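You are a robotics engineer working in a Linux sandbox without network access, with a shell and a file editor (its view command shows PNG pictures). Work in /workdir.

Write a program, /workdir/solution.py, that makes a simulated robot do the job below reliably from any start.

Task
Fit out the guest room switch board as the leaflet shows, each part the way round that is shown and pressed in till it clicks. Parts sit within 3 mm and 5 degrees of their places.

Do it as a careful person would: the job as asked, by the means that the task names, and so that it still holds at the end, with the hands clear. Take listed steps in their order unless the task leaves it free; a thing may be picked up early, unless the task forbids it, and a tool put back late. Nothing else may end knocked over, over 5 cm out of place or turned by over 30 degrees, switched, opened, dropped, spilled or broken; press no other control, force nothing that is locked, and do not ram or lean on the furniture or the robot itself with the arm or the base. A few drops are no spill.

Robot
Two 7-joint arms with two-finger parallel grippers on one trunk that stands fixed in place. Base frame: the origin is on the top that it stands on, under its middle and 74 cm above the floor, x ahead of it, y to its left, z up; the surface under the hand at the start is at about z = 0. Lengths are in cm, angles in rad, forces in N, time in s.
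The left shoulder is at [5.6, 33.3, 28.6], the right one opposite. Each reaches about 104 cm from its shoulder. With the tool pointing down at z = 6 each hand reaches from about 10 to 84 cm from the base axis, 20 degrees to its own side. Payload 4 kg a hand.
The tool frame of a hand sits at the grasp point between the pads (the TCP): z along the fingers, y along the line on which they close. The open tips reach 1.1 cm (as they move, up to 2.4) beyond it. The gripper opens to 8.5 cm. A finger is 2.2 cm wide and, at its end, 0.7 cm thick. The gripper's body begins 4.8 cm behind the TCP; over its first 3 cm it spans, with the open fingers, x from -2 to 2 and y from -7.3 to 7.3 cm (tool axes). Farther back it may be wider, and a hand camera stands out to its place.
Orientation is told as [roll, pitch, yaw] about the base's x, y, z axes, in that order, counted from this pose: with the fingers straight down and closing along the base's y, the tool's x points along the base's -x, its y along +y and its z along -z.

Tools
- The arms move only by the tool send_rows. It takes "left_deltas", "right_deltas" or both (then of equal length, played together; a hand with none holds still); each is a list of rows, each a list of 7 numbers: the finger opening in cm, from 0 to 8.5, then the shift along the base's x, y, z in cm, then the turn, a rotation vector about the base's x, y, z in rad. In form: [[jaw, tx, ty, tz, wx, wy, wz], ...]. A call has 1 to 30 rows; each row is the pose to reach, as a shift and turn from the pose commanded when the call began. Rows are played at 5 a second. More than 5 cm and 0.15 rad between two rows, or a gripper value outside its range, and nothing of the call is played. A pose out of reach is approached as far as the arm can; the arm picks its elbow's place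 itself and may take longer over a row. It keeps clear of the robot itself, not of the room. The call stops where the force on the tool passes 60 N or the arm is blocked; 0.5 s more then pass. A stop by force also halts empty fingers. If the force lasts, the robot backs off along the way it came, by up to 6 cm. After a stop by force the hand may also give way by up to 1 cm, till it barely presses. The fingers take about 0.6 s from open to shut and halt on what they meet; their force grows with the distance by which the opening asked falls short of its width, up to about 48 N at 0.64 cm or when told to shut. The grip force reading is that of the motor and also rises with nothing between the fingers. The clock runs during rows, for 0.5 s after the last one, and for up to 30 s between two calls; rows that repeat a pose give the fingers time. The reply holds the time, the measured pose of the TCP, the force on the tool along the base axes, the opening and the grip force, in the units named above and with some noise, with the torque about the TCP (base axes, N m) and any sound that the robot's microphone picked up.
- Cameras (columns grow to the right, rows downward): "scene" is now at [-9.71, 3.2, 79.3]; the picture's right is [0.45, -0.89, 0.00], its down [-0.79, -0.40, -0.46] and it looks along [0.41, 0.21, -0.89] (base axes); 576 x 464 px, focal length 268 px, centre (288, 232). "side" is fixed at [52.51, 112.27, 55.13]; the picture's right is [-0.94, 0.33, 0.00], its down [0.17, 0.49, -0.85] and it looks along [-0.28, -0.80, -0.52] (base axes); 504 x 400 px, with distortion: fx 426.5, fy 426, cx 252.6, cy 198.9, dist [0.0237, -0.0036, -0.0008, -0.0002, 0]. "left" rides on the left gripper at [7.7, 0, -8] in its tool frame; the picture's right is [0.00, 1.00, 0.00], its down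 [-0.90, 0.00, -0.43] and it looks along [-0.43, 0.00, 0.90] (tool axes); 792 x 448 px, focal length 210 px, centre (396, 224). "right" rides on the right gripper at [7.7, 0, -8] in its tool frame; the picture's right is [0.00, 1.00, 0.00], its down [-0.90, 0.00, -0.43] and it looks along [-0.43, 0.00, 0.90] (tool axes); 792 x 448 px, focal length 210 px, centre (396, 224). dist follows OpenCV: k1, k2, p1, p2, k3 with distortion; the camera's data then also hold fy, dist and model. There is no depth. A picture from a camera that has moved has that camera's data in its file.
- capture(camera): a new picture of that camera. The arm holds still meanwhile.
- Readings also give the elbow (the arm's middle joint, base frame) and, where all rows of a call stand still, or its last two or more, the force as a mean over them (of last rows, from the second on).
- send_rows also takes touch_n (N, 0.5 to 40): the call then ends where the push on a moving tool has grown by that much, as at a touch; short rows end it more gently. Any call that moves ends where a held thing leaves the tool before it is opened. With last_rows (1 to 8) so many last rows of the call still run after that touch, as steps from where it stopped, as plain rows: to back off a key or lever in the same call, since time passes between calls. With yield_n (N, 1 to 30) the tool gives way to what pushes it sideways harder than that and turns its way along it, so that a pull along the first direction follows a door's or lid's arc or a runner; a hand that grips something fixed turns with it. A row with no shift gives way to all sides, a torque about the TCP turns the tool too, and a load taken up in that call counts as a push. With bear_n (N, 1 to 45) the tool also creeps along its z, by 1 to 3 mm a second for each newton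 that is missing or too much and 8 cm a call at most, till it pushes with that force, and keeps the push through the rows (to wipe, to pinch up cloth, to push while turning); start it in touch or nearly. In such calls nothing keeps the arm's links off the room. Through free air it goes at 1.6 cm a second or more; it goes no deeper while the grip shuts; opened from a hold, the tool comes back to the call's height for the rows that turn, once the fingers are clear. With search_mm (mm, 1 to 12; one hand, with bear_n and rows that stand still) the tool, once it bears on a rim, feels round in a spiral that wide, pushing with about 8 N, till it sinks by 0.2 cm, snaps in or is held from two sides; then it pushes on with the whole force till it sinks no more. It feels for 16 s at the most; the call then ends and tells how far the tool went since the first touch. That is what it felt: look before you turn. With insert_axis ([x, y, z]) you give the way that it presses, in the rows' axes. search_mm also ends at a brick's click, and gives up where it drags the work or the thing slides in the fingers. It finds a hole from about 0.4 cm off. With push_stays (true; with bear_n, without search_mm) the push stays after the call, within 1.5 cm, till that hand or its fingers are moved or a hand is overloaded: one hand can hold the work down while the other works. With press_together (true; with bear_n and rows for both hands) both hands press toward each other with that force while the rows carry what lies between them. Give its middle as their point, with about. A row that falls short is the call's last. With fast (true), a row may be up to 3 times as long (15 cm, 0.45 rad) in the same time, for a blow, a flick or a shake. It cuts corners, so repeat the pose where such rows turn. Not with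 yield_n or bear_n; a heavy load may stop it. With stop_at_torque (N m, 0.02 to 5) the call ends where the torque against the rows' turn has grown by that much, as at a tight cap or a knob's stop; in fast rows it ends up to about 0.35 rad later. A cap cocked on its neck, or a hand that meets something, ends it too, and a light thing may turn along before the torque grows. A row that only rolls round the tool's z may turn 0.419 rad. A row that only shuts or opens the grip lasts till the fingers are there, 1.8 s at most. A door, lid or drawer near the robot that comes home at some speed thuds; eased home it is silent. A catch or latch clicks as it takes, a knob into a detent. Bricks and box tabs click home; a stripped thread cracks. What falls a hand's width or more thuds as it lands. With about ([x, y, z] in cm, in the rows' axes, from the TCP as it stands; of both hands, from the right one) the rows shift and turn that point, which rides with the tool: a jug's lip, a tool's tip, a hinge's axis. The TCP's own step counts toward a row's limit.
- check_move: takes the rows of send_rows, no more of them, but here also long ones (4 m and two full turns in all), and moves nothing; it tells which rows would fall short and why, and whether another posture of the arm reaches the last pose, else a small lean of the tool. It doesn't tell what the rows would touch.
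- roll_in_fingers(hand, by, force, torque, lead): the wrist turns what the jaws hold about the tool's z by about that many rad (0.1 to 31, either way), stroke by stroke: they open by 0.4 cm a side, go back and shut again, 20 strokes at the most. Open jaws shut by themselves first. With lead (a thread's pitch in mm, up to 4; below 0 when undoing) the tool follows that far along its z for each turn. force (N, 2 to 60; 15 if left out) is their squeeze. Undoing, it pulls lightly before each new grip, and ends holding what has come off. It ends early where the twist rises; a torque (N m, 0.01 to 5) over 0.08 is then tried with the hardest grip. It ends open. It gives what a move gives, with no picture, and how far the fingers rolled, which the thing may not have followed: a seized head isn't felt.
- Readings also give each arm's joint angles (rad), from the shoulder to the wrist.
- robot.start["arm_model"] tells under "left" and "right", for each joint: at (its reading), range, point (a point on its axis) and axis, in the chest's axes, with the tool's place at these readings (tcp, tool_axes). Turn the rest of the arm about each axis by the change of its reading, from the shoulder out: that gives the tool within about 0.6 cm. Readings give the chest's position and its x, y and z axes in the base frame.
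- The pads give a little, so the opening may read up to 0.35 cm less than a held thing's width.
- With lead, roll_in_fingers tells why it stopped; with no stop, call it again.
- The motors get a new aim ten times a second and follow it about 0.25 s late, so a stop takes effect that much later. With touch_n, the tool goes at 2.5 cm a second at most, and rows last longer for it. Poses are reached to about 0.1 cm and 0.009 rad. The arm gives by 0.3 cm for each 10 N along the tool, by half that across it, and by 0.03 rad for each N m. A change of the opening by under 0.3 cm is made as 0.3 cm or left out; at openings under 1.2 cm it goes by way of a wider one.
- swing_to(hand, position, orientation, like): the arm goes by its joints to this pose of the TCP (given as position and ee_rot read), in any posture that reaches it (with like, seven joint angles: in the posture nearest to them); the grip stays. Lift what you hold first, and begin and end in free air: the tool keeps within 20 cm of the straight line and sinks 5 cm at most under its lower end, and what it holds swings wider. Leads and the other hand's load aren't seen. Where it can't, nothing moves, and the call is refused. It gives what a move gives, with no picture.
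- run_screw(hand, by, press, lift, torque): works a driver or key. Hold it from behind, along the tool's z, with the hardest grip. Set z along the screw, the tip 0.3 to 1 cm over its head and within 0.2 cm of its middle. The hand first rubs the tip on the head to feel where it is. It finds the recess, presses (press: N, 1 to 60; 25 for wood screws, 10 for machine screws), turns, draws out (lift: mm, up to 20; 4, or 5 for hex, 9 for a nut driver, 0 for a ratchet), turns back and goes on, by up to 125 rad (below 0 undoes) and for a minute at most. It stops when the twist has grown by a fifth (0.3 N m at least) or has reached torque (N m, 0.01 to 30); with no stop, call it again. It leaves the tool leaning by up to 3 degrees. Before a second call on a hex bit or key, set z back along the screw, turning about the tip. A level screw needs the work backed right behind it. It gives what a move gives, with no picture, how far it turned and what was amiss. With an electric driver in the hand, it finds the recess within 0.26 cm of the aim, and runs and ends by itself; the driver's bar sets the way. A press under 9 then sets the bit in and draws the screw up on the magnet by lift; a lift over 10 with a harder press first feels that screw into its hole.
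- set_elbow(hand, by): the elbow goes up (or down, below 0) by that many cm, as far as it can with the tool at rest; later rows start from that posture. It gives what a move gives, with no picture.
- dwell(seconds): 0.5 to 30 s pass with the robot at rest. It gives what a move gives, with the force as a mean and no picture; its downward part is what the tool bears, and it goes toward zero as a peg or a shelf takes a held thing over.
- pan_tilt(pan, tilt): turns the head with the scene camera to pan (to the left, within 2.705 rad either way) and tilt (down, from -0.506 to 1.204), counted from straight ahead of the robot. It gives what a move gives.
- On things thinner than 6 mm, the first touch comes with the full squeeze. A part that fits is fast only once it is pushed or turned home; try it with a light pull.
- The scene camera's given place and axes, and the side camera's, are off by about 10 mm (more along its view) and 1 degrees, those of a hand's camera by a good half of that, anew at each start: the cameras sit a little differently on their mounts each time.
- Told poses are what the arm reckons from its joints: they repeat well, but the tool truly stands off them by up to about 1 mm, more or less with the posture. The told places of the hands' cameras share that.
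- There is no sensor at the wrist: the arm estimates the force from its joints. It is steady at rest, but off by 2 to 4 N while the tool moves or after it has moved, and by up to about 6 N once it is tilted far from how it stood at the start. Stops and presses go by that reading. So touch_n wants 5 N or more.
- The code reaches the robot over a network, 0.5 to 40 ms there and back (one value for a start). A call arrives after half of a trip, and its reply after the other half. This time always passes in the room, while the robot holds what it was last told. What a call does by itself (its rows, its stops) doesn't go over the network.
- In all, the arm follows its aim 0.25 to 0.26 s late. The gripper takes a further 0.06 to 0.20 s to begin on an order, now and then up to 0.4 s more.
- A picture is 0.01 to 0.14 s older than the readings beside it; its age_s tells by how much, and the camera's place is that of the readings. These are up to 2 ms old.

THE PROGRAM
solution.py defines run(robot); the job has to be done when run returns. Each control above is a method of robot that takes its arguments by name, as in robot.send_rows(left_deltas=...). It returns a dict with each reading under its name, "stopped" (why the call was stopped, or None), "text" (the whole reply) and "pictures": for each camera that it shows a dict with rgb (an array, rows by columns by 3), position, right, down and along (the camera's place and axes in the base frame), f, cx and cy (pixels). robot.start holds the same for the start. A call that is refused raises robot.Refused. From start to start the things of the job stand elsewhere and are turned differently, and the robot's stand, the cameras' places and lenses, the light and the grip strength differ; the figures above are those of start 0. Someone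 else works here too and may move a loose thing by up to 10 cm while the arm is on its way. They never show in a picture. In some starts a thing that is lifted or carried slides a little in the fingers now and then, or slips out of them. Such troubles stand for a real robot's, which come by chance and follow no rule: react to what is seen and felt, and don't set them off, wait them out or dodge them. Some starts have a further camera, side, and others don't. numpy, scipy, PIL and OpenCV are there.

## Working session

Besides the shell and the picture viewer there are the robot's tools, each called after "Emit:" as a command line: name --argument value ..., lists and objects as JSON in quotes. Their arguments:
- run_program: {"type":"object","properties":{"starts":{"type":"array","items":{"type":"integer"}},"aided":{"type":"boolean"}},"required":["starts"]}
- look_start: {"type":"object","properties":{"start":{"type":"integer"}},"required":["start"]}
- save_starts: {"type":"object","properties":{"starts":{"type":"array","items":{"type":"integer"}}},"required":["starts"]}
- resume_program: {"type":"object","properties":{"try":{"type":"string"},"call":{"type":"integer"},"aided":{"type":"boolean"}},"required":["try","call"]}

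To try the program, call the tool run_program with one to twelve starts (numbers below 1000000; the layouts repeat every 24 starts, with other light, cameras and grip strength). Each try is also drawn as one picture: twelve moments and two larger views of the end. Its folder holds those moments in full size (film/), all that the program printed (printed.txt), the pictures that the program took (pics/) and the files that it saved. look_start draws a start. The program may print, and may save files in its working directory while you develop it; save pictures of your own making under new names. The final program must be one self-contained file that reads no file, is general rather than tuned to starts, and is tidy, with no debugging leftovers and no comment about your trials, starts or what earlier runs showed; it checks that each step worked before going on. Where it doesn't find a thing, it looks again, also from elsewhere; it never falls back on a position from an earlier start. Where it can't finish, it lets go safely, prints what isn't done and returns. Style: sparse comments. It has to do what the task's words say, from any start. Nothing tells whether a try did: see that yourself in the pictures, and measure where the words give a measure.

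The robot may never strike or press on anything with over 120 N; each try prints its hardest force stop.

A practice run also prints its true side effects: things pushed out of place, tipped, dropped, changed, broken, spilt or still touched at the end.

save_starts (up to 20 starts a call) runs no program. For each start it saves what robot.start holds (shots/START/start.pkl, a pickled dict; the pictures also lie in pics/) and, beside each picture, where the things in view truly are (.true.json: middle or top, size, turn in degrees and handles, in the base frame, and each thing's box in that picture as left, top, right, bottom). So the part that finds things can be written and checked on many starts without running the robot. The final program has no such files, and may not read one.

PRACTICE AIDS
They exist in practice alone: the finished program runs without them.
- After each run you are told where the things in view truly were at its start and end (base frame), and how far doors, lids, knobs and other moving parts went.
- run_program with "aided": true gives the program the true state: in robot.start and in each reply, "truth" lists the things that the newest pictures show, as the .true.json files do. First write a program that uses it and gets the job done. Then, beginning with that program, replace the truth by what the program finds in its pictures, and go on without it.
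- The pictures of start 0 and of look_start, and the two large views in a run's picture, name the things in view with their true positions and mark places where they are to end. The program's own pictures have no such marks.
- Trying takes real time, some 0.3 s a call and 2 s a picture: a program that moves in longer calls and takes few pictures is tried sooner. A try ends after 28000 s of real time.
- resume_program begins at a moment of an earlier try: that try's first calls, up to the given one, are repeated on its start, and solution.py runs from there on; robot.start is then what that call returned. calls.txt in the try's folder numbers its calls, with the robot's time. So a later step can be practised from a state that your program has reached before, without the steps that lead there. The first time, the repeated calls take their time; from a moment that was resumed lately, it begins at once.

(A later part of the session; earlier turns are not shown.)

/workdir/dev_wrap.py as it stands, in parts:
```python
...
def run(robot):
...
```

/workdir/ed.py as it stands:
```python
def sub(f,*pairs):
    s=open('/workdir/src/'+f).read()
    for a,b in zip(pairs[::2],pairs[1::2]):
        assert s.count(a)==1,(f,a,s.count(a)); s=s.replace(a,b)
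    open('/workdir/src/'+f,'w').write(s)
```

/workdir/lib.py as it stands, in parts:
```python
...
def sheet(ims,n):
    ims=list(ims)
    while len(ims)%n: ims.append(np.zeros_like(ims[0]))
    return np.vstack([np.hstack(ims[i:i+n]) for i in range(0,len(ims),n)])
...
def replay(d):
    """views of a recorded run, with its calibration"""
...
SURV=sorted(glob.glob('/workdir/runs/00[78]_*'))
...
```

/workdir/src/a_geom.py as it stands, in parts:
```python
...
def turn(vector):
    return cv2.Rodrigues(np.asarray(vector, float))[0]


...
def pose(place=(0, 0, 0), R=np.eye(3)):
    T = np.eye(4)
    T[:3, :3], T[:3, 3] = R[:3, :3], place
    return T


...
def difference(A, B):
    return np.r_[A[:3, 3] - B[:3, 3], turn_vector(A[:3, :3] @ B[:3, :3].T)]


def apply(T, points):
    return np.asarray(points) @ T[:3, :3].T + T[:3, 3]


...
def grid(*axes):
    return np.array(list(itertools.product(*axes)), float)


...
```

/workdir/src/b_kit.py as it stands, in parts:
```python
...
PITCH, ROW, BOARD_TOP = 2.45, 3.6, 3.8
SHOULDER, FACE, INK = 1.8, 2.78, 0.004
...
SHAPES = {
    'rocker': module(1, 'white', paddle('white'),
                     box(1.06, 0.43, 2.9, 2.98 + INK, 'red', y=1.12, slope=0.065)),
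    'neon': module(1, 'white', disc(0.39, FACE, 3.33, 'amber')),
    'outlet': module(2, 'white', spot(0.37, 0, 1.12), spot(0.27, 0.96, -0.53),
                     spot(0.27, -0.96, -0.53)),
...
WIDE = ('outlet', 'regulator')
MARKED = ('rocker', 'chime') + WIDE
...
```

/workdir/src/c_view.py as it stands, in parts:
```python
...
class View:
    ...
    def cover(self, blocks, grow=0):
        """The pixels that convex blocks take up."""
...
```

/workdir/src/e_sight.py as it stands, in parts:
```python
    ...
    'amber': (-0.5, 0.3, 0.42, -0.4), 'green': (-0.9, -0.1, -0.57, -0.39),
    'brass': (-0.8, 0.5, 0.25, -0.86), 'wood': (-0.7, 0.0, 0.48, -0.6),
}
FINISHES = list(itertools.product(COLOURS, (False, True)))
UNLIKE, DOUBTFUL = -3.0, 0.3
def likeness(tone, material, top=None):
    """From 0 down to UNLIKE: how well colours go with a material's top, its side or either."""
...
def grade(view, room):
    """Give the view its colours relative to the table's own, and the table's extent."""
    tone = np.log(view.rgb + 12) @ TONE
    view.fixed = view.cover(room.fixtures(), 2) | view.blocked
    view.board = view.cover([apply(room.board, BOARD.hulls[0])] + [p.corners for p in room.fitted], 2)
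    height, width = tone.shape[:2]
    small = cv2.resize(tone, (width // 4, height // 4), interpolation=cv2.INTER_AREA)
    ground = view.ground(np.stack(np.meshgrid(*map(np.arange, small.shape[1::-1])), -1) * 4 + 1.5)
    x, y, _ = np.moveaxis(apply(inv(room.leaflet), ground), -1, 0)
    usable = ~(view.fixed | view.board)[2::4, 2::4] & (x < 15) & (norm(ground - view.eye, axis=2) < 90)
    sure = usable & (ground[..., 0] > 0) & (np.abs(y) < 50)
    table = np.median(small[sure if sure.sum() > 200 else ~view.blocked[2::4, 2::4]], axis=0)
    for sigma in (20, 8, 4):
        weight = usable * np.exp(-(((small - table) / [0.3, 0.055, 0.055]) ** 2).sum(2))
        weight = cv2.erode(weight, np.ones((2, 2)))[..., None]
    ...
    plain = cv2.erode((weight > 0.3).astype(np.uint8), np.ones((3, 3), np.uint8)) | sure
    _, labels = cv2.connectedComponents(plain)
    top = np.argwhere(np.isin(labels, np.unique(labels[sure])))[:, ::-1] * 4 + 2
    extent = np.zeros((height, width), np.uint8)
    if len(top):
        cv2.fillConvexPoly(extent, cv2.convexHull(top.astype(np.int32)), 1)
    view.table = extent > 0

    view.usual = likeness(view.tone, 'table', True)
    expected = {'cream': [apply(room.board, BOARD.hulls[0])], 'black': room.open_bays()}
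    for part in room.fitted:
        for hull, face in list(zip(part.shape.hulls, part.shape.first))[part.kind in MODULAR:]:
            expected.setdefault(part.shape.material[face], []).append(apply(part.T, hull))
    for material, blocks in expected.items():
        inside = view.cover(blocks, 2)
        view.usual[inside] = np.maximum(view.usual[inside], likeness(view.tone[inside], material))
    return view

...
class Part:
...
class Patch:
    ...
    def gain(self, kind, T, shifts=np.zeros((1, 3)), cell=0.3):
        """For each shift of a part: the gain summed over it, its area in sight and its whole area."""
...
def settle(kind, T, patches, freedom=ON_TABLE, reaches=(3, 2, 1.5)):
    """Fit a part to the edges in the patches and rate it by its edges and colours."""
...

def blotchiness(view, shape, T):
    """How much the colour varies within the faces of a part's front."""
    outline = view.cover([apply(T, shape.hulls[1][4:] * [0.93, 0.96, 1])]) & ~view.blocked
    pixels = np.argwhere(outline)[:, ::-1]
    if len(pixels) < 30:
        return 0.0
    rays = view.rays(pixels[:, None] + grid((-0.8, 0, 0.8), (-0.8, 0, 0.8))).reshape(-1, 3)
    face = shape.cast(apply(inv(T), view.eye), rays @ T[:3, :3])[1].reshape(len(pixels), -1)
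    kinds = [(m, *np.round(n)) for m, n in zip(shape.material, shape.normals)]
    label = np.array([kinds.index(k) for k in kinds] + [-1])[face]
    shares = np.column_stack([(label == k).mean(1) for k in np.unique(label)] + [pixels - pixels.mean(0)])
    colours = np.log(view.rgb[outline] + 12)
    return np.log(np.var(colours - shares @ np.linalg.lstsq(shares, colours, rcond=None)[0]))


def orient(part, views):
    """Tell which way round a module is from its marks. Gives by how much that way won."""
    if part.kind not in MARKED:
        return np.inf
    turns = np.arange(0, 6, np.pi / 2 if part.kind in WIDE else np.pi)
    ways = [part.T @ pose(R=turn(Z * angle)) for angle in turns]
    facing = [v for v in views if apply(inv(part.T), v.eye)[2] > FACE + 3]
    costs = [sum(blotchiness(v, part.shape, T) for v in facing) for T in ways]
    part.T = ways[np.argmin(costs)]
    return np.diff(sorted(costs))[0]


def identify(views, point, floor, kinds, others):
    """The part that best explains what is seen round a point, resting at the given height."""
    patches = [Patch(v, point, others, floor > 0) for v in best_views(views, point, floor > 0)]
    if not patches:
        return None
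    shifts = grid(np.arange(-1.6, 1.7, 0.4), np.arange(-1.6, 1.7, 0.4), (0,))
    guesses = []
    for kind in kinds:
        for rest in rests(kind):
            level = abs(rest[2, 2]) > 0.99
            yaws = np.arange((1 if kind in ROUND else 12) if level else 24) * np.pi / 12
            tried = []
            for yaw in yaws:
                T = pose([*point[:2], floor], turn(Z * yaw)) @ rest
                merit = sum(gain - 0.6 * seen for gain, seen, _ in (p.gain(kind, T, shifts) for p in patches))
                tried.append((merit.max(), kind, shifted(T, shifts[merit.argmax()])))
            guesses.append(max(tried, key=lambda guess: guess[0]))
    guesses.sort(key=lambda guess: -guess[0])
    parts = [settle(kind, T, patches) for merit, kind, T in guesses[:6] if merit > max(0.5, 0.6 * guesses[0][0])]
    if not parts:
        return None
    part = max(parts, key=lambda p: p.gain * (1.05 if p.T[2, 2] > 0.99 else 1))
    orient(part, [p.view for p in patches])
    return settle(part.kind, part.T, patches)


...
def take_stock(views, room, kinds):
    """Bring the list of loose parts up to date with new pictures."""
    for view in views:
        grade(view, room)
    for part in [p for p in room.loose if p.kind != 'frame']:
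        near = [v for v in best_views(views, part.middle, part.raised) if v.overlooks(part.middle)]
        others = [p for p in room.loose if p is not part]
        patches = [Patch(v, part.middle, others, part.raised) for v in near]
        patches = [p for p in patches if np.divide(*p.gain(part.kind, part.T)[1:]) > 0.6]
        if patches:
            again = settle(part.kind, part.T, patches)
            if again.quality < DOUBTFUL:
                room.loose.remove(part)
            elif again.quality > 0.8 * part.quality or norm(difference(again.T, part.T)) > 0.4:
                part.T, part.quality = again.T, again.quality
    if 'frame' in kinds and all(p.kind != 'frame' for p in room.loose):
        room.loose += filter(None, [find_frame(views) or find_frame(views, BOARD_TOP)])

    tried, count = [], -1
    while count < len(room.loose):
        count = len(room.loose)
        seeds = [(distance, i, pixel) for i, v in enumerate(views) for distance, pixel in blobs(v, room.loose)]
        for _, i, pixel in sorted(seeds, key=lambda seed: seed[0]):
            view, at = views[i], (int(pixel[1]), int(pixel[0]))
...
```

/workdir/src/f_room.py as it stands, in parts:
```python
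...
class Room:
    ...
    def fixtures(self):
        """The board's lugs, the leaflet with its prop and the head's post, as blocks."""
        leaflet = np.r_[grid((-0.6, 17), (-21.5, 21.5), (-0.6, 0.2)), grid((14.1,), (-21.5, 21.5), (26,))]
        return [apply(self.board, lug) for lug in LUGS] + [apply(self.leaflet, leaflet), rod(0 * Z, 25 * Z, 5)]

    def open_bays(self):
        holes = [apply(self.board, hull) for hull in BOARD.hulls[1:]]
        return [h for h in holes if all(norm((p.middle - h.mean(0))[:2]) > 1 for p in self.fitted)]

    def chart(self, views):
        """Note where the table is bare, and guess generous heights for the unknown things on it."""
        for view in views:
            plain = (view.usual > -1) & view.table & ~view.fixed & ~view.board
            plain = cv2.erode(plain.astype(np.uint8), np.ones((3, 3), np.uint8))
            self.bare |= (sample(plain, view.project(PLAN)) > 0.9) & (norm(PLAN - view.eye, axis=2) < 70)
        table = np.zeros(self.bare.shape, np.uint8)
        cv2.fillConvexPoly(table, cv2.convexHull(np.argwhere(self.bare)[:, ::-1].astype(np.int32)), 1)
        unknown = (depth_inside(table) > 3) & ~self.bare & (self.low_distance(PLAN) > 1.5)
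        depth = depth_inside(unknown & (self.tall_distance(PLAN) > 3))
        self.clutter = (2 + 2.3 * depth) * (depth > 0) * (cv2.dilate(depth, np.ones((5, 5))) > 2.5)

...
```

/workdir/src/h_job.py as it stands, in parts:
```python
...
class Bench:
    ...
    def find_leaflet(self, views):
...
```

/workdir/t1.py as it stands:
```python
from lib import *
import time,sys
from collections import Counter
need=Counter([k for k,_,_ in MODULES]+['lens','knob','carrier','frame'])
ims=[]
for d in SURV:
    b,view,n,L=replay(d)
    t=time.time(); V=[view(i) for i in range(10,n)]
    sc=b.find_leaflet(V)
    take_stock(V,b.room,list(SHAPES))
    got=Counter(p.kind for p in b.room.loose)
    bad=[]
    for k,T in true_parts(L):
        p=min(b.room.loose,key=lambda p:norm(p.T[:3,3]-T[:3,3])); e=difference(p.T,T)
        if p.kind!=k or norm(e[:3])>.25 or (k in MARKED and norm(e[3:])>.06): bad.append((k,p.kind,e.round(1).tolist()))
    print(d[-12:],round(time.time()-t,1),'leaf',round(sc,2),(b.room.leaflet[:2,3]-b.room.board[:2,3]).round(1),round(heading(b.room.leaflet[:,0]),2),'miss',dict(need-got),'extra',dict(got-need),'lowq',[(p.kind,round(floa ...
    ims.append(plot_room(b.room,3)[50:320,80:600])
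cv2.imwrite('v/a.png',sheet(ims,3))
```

View /workdir/v/a.png

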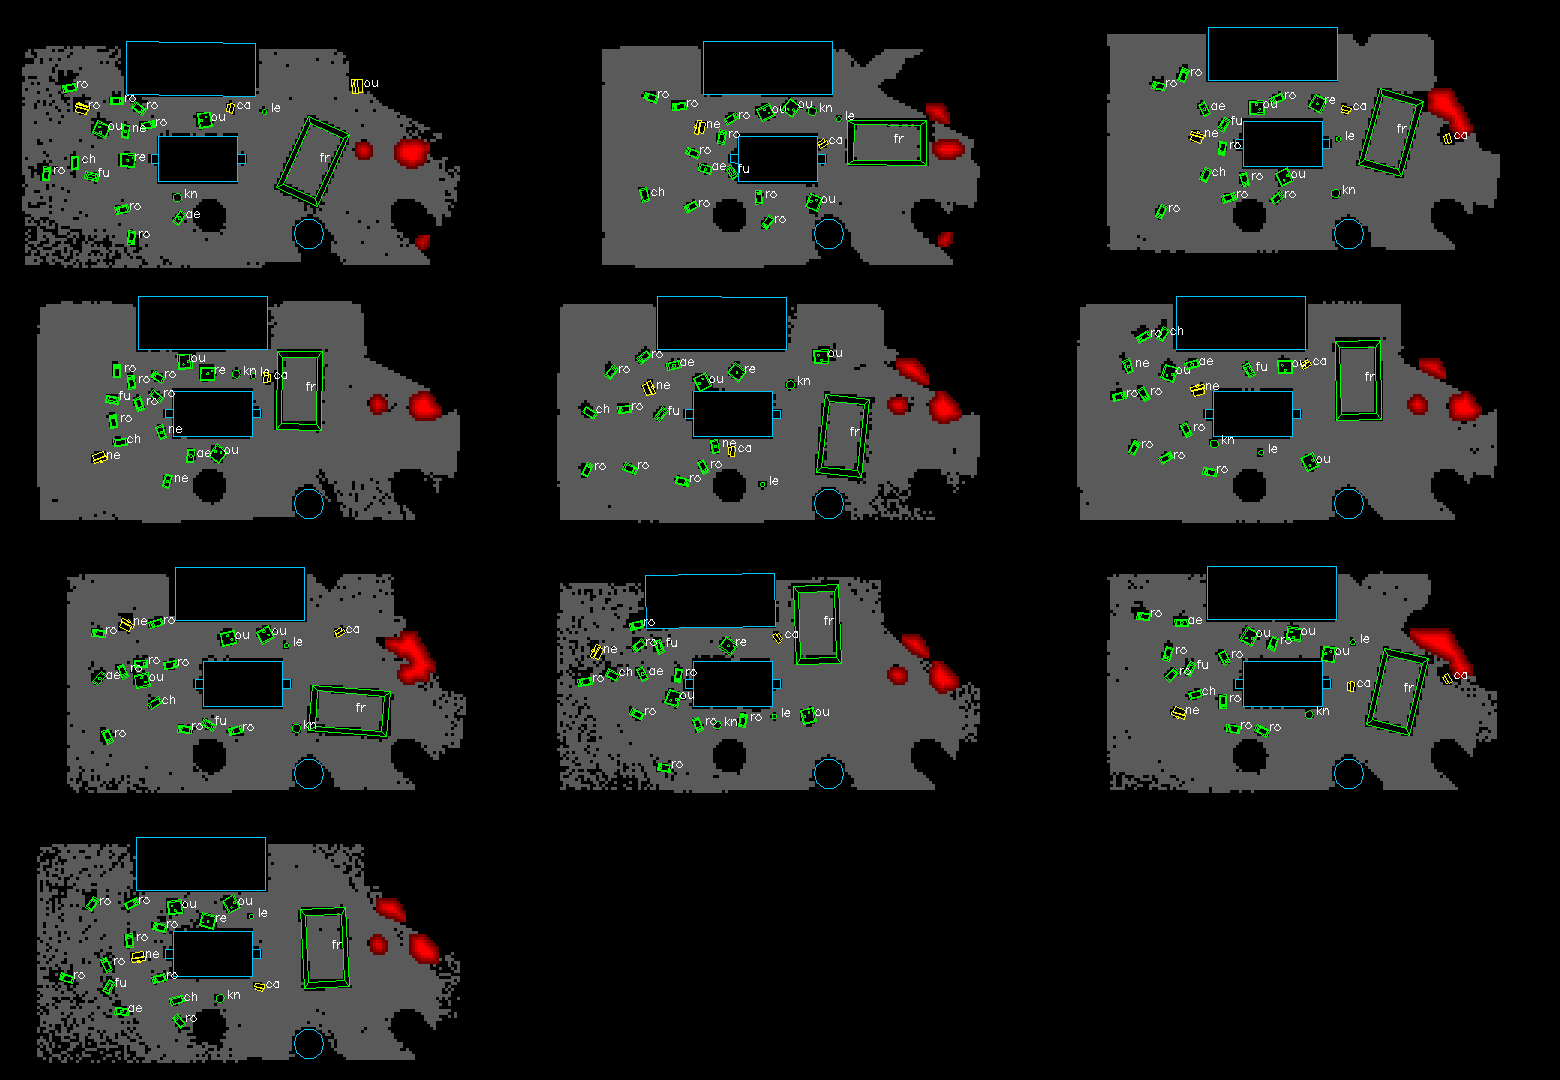

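```bash
cd /workdir && cat > t0.py <<'E'
from lib import *
import cProfile,pstats
for d in SURV:
    b,view,n,L=replay(d); o=[]
    for i in (12,16,19):
        v=grade(view(i),b.room); m=v.table&~v.fixed&~v.board
        o.append(((1.48*np.median(np.abs(v.tone[m]),0)).round(3).tolist(),int(np.median(v.rgb[m]))))
    print(d[-8:],[([round(x,3) for x in a],c) for a,c in o])
b,view,n,L=replay(SURV[0]); V=[view(i) for i in range(10,n)]; b.find_leaflet(V)
import lib
_id=identify
def idn(views,point,floor,*a):
    p=_id(views,point,floor,*a); print(point.round(0),p and (p.kind,round(float(p.quality),2)),end='; '); return p
lib.identify=idn
cProfile.run('take_stock(V,b.room,list(SHAPES))','/tmp/prof'); pstats.Stats('/tmp/prof').sort_stats('tottime').print_stats(8)
E
python3 t0.py | cut -c1-3000
```

```text
_start15 [([0.027, 0.007, 0.007], 151), ([0.026, 0.008, 0.008], 153), ([0.024, 0.007, 0.007], 145)]
_start22 [([0.03, 0.005, 0.005], 114), ([0.018, 0.004, 0.004], 112), ([0.031, 0.006, 0.006], 116)]
7_start6 [([0.032, 0.005, 0.005], 133), ([0.024, 0.005, 0.005], 113), ([0.022, 0.004, 0.004], 150)]
8_start1 [([0.04, 0.006, 0.006], 116), ([0.018, 0.005, 0.005], 106), ([0.023, 0.008, 0.008], 125)]
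_start10 [([0.03, 0.005, 0.005], 106), ([0.021, 0.005, 0.005], 95), ([0.025, 0.01, 0.01], 108)]
_start12 [([0.032, 0.005, 0.005], 110), ([0.02, 0.005, 0.005], 103), ([0.023, 0.005, 0.006], 112)]
8_start2 [([0.029, 0.008, 0.008], 136), ([0.023, 0.008, 0.008], 126), ([0.023, 0.006, 0.006], 122)]
_start20 [([0.034, 0.008, 0.009], 126), ([0.026, 0.009, 0.009], 105), ([0.021, 0.004, 0.005], 120)]
8_start8 [([0.029, 0.007, 0.007], 121), ([0.024, 0.007, 0.007], 109), ([0.025, 0.005, 0.005], 103)]
8_start9 [([0.036, 0.01, 0.01], 113), ([0.025, 0.009, 0.009], 106), ([0.02, 0.006, 0.006], 107)]
[42. 57.  1.] ('rocker', 0.67); [44. 64.  1.] ('rocker', 0.71); [-1. 59.  1.] ('rocker', 0.75); [42. 26.  1.] ('carrier', 0.76); [35. 69.  1.] ('outlet', 0.9); [41. 15.  1.] ('lens', 0.75); [ 8. 63.  1.] ('rocker', 0.82); [38. 35.  1.] ('outlet', 0.58); [19. 72.  1.] ('fuse holder', 0.82); [24. 78.  1.] ('chime', 0.7); [37. 52.  1.] ('rocker', 0.33); [25. 60.  1.] ('regulator', 0.6); [34. 61.  1.] ('neon', 0.46); [29. 40.  1.] None; [28. 42.  5.] None; [28. 42.  6.] None; [26. 42.  1.] None; [ 49. -16.   1.] ('outlet', 0.33); [42. 76.  1.] ('rocker', 0.76); [26. 47.  1.] None; [28. 46.  5.] None; [28. 46.  6.] None; [12. 44.  1.] ('knob', 0.85); [28. 38.  1.] None; [28. 40.  5.] None; [28. 40.  6.] None; [20. 88.  1.] ('rocker', 0.69); [ 5. 43.  1.] ('aerial', 0.8); [26. 34.  1.] None; [28. 35.  5.] None; [28. 35.  6.] None; [29. 35.  1.] None; [28. 38.  5.] None; [28. 38.  6.] None; [ 28. -18.   1.] ('carrier', 0.19); [26. 31.  1.] None; [28. 33.  5.] None; [28. 33.  6.] None; [26. 28.  1.] None; [28. 27.  5.] None; [29. 26.  6.] None; [28. 29.  5.] None; [29. 29.  6.] None; [27. 28.  1.] None; [28. 30.  5.] None; [29. 31.  6.] None; [25. 32.  1.] None; [25. 29.  5.] None; [24. 29.  6.] None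; [29. 33.  1.] None; [28. 36.  6.] None; [19. 43.  1.] None; [22. 43.  5.] None; [22. 43.  6.] None; [19. 39.  1.] None; [21. 40.  5.] None; [22. 40.  6.] None; [28. 26.  1.] None; [29. 28.  5.] None; [19. 47.  1.] None; [21. 46.  5.] None; [22. 46.  6.] None; [49. 80.  1.] ('rocker', 0.69); [19. 34.  1.] None; [22. 36.  5.] None; [22. 36.  6.] None; [25. 34.  1.] None; [28. 32.  6.] None; [20. 30.  1.] None; [20. 33.  5.] None; [21. 34.  6.] None; [24. 41.  1.] None; [21. 44.  6.] None; [19. 31.  1.] None; [22. 33.  5.] None; [22. 33.  6.] None; [23. 36.  1.] None; [26. 33.  5.] None; [26. 33.  6.] None; [19. 28.  1.] None; [22. 27.  5.] None; [23. 26.  6.] None; [26. 45.  1.] None; [29. 48.  5.] None; [29. 48.  6.] None; [29. 27.  1.] None; [18. 38.  1.] None; [19. 34.  5.] None; [19. 33.  6.] None; [19. 26.  1.] None; [22. 29.  5.] None; [23. 29.  6.] None; [27. 41.  1.] None; [29. 37.  6.] None; [27. 43.  1.] None; [29. 45.  5.] None; [30. 46.  6.] None; [31. 46.  1.] None; [27. 48.  6.] None; [31. 43.  1.] None; [27. 45.  5.] None; [27. 45.  6.] None; [30. 41.  1.] None; [27. 43.  5.] None; [26. 43.  6.] None; [29. 43.  5.] None; [30. 44.  6.] None; [21. 41.  1.] None; [21. 37.  5.] None; [21. 36.  6.] None; [23. 41.  1.] None; [25. 38.  5.] None; [26. 37.  6.] None; [ 26. -34.   1.] ('aerial', 0.11); [30. 38.  1.] None; [27. 40.  5.] None; [26. 41.  6.] None; [26. 37.  1.] None; [29. 41.  5.] None; [30. 42.  6.] None; [18. 45.  1.] None; [22. 48.  5.] None; [23. 48.  6.] None; [31. 35.  1.] None; [27. 39.  6.] None; [18. 44.  1.] None; [19. 40.  5.] None; [19. 39.  6.] None; [29. 38.  5.] None; [29. 39.  6.] None; [19. 41.  1.] None; [22. 44.  5.] None; [23. 45.  6.] None; [ 25. -32.   1.] ('aerial', 0.17); [22. 41.  5.] None; [23. 40.  6.] None; [31. 

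         19099621 function calls (19099168 primitive calls) in 61.208 seconds

   Ordered by: internal time
   List reduced from 335 to 8 due to restriction <8>

   ncalls  tottime  percall  cumtime  percall filename:lineno(function)
   254196   26.684    0.000   52.275    0.000 /workdir/src/e_sight.py:143(gain)
   762588    5.005    0.000   10.103    0.000 /workdir/src/e_sight.py:150(<genexpr>)
  1372226    4.490    0.000    4.623    0.000 /workdir/src/a_geom.py:44(apply)
   798952    4.136    0.000    6.743    0.000 /workdir/src/c_view.py:43(project)
   924035    3.310    0.000    3.310    0.000 {method 'reduce' of 'numpy.ufunc' objects}
   587966    2.229    0.000    2.229    0.000 {method 'astype' of 'numpy.ndarray' objects}
     8976    1.350    0.000    1.545    0.000 /workdir/src/e_sight.py:21(likeness)
```

```bash
cd /workdir && python3 - <<'E'
from ed import sub
sub('e_sight.py',"'wood': (-0.7, 0.0, 0.48, -0.6),\n","'wood': (-0.7, 0.0, 0.48, -0.6),\n    'bay': (-0.7, 0.0, 0.08, -0.14),\n",
"'black': room.open_bays()}","'black': room.open_bays(),\n                'bay': room.open_bays()}",
"    view.usual = likeness(view.tone, 'table', True)\n","""    grain = 1.5 * np.median(np.abs(view.tone[view.table & ~view.fixed & ~view.board, 1:])) if len(top) else 0
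    if grain > 0.0055:
        view.tone[..., 1:] = cv2.GaussianBlur(view.tone[..., 1:], (0, 0), min(float(grain) * 100, 1.3))
    view.usual = likeness(view.tone, 'table', True)
""")
E
cat > t0.py <<'E'
from lib import *
ims=[]
for d,i in ((SURV[0],12),(SURV[0],14),(SURV[9],12),(SURV[9],16),('runs/009_start1',24),('runs/009_start1',10)):
    b,view,n,L=replay(d); v=view(i); b.find_leaflet([view(j) for j in range(10)])
    if i==24: b.room.fitted=[Part('rocker',b.room.board@pose([k*PITCH,ROW,-SHOULDER])) for k in (4,3,2)]
    grade(v,b.room)
    im=v.rgb[...,::-1].astype(np.uint8).copy(); m=(v.table|v.board)&~v.fixed; im[~m]//=2; im[(v.usual<-1)&m]=(0,255,255); im[(v.usual<UNLIKE+.3)&m]=(0,0,255); ims.append(im)
cv2.imwrite('v/a.png',sheet(ims,2))
E
python3 t0.py
```

```text
(no output)
```

View /workdir/v/a.png

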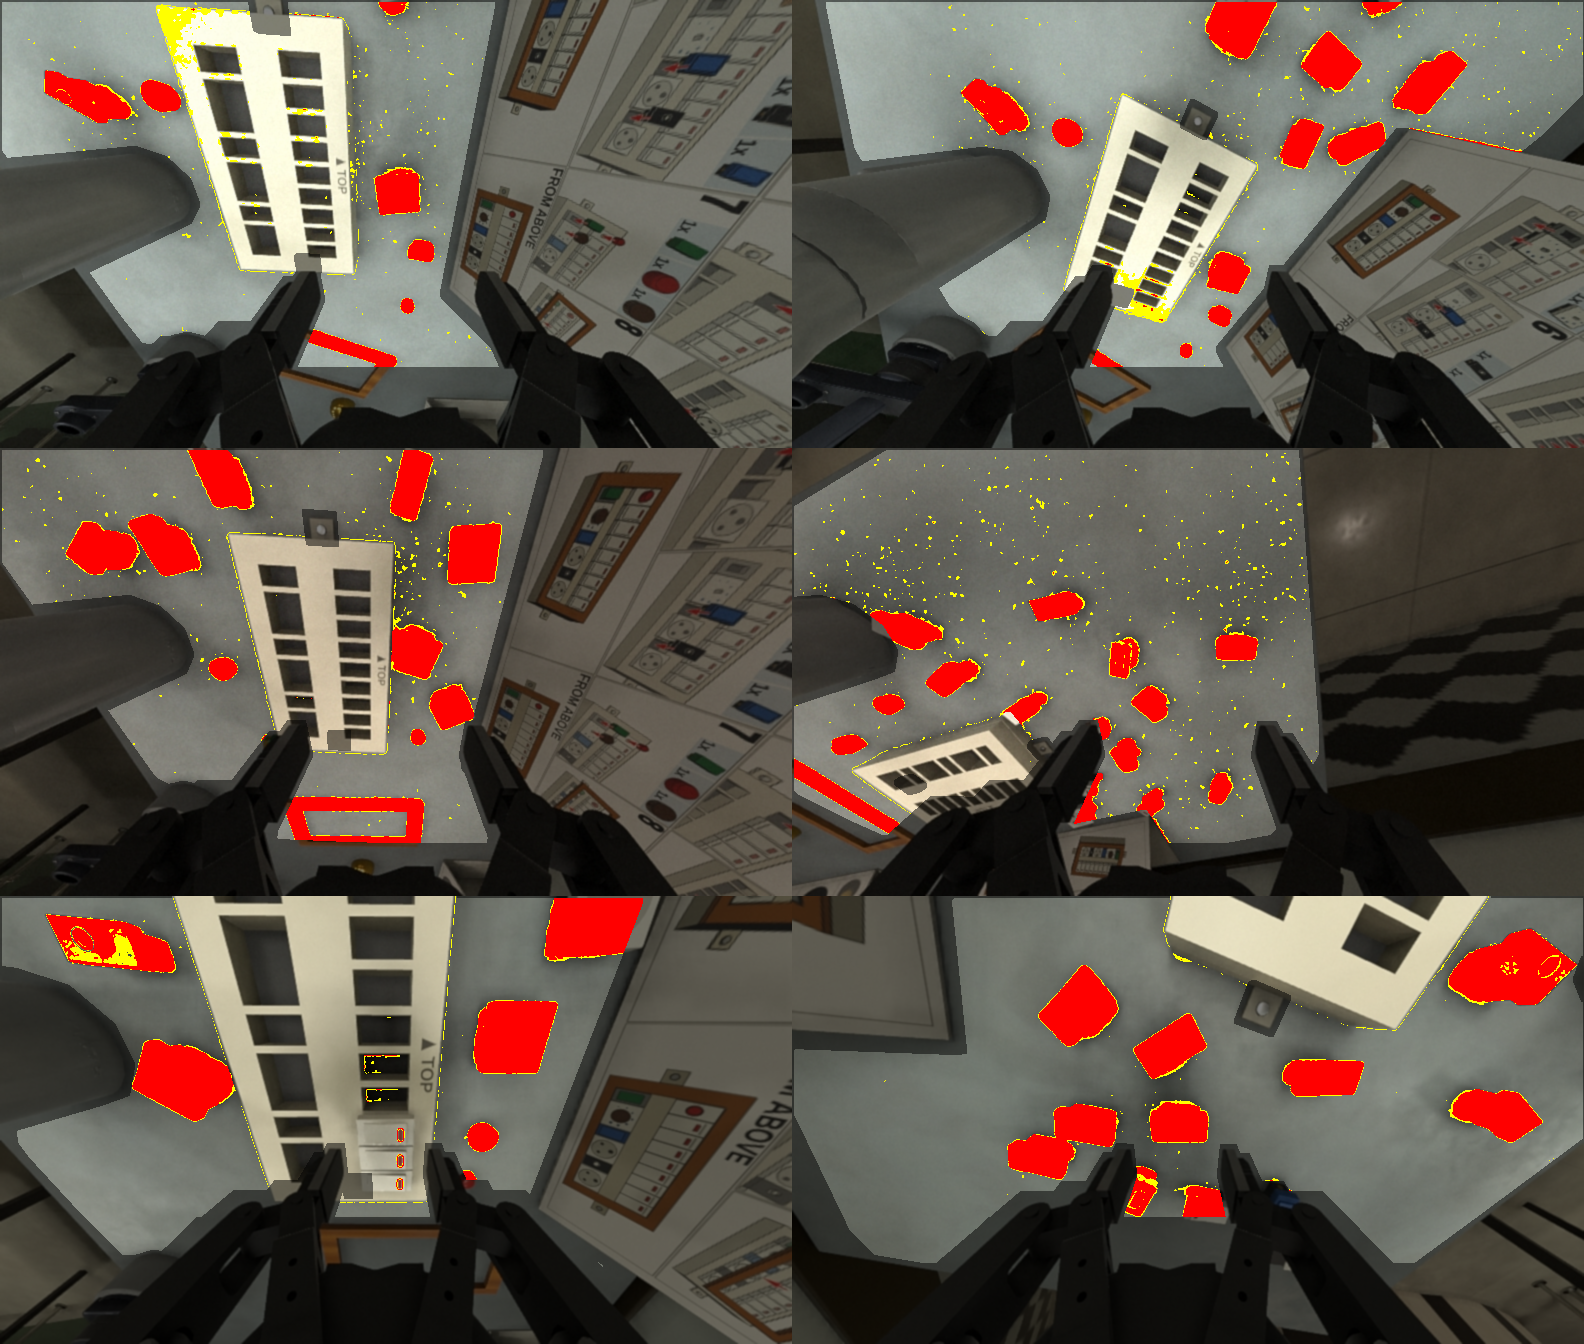

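```bash
cd /workdir && python3 - <<'E'
from ed import sub
s=open('src/e_sight.py').read()
a=s.index('def orient('); b=s.index('def identify(')
s=s[:a]+'''def read_marks(part, patches, kinds):
    """Tell from a module's front which of its look-alikes it is, and which way round."""
    alike = [k for group in LOOKALIKES if part.kind in group for k in group if k in kinds] or [part.kind]
    facing = [p for p in patches if apply(inv(part.T), p.view.eye)[2] > FACE + 3]
    options = []
    for kind in alike:
        for angle in np.arange(0, 6 if kind in MARKED else 1, np.pi / 2 if kind in WIDE else np.pi):
            T = part.T @ pose(R=turn(Z * angle))
            if abs(np.sin(angle)) < 0.5 or T[2, 2] > 0.9:
                options.append((kind, T))

    def merit(option):
        return (0.3 * sum(p.gain(*option, cell=0.12)[0][0] for p in patches)
                - sum(blotchiness(p, *option) for p in facing))

    return max(options, key=merit) if len(options) > 1 else options[0]


'''+s[b:]
open('src/e_sight.py','w').write(s)
sub('e_sight.py','''def blotchiness(view, shape, T):
    """How much the colour varies within the faces of a part's front."""
    outline = view.cover([apply(T, shape.hulls[1][4:] * [0.93, 0.96, 1])]) & ~view.blocked
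''','''def blotchiness(patch, kind, T):
    """How much the colour varies within the faces and marks of a module's front."""
    view, shape = patch.view, SHAPES[kind]
    half = 2.05 if kind in WIDE else 1.05
    outline = view.cover([apply(T, grid((-half, half), (-2.05, 2.05), (FACE,)))]) & ~patch.hidden
''','''    orient(part, [p.view for p in patches])
    return settle(part.kind, part.T, patches)''','''    return settle(*read_marks(part, patches, kinds), patches)''',
'''    view.fixed = view.cover(room.fixtures(), 2) | view.blocked
''','',
'''room.fitted], 2)
''','''room.fitted], 2)
    view.fixed = view.cover(room.fixtures(), 2) & ~view.board | view.blocked
''',
'''            again = settle(part.kind, part.T, patches)
            if again.quality < DOUBTFUL:
                room.loose.remove(part)
            elif again.quality > 0.8 * part.quality or norm(difference(again.T, part.T)) > 0.4:
                part.T, part.quality = again.T, again.quality
''','''            again = settle(part.kind, part.T, patches)
            if again.quality < DOUBTFUL:
                room.loose.remove(part)
            elif again.quality > 0.8 * part.quality or norm(difference(again.T, part.T)) > 0.4:
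                part.T, part.quality = again.T, again.quality
''')
sub('b_kit.py',"ROUND = ","LOOKALIKES = (('rocker', 'neon'), WIDE)\nROUND = ")
sub('f_room.py',"(view.usual > -1)","(view.usual > -2.5)")
E
python3 t1.py
```

```text
/007_start15 22.1 leaf 0.79 [21.8  2.5] -0.01 miss {'neon': 1} extra {'rocker': 1} lowq [('rocker', 0.35), ('rocker', 0.54)] [('neon', 'rocker', [-0.1, -0.1, -0.0, 0.0, 0.0, 0.0]), ('rocker', 'rocker', [0.1, -0.5, 0.0, 0.0, 0.0, -0.0])]
/007_start22 12.3 leaf 0.79 [22.1  3.3] -0.0 miss {} extra {} lowq [] []
s/007_start6 13.1 leaf 0.88 [21.8  3.3] -0.0 miss {} extra {'carrier': 1} lowq [('carrier', 0.3)] []
s/008_start1 12.3 leaf 0.71 [22.   3.3] 0.0 miss {} extra {} lowq [] []
/008_start10 12.9 leaf 0.85 [22.1  3.8] -0.0 miss {} extra {} lowq [] [('rocker', 'rocker', [-0.3, -0.1, 0.0, 0.0, 0.0, 0.0])]
/008_start12 12.2 leaf 0.82 [22.   4.1] 0.0 miss {} extra {} lowq [] []
s/008_start2 15.9 leaf 0.81 [21.8  1. ] -0.0 miss {'neon': 1} extra {'rocker': 1} lowq [('rocker', 0.52), ('regulator', 0.47), ('rocker', 0.55)] [('neon', 'rocker', [-0.1, 0.2, -0.0, 0.0, 0.0, -0.0])]
/008_start20 13.2 leaf 0.77 [19.5  7.2] 0.02 miss {} extra {} lowq [] []
s/008_start8 14.4 leaf 0.82 [22.   3.6] 0.0 miss {} extra {'carrier': 1} lowq [('carrier', 0.32)] []
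s/008_start9 12.8 leaf 0.83 [21.8  3.9] 0.0 miss {} extra {} lowq [] []
```

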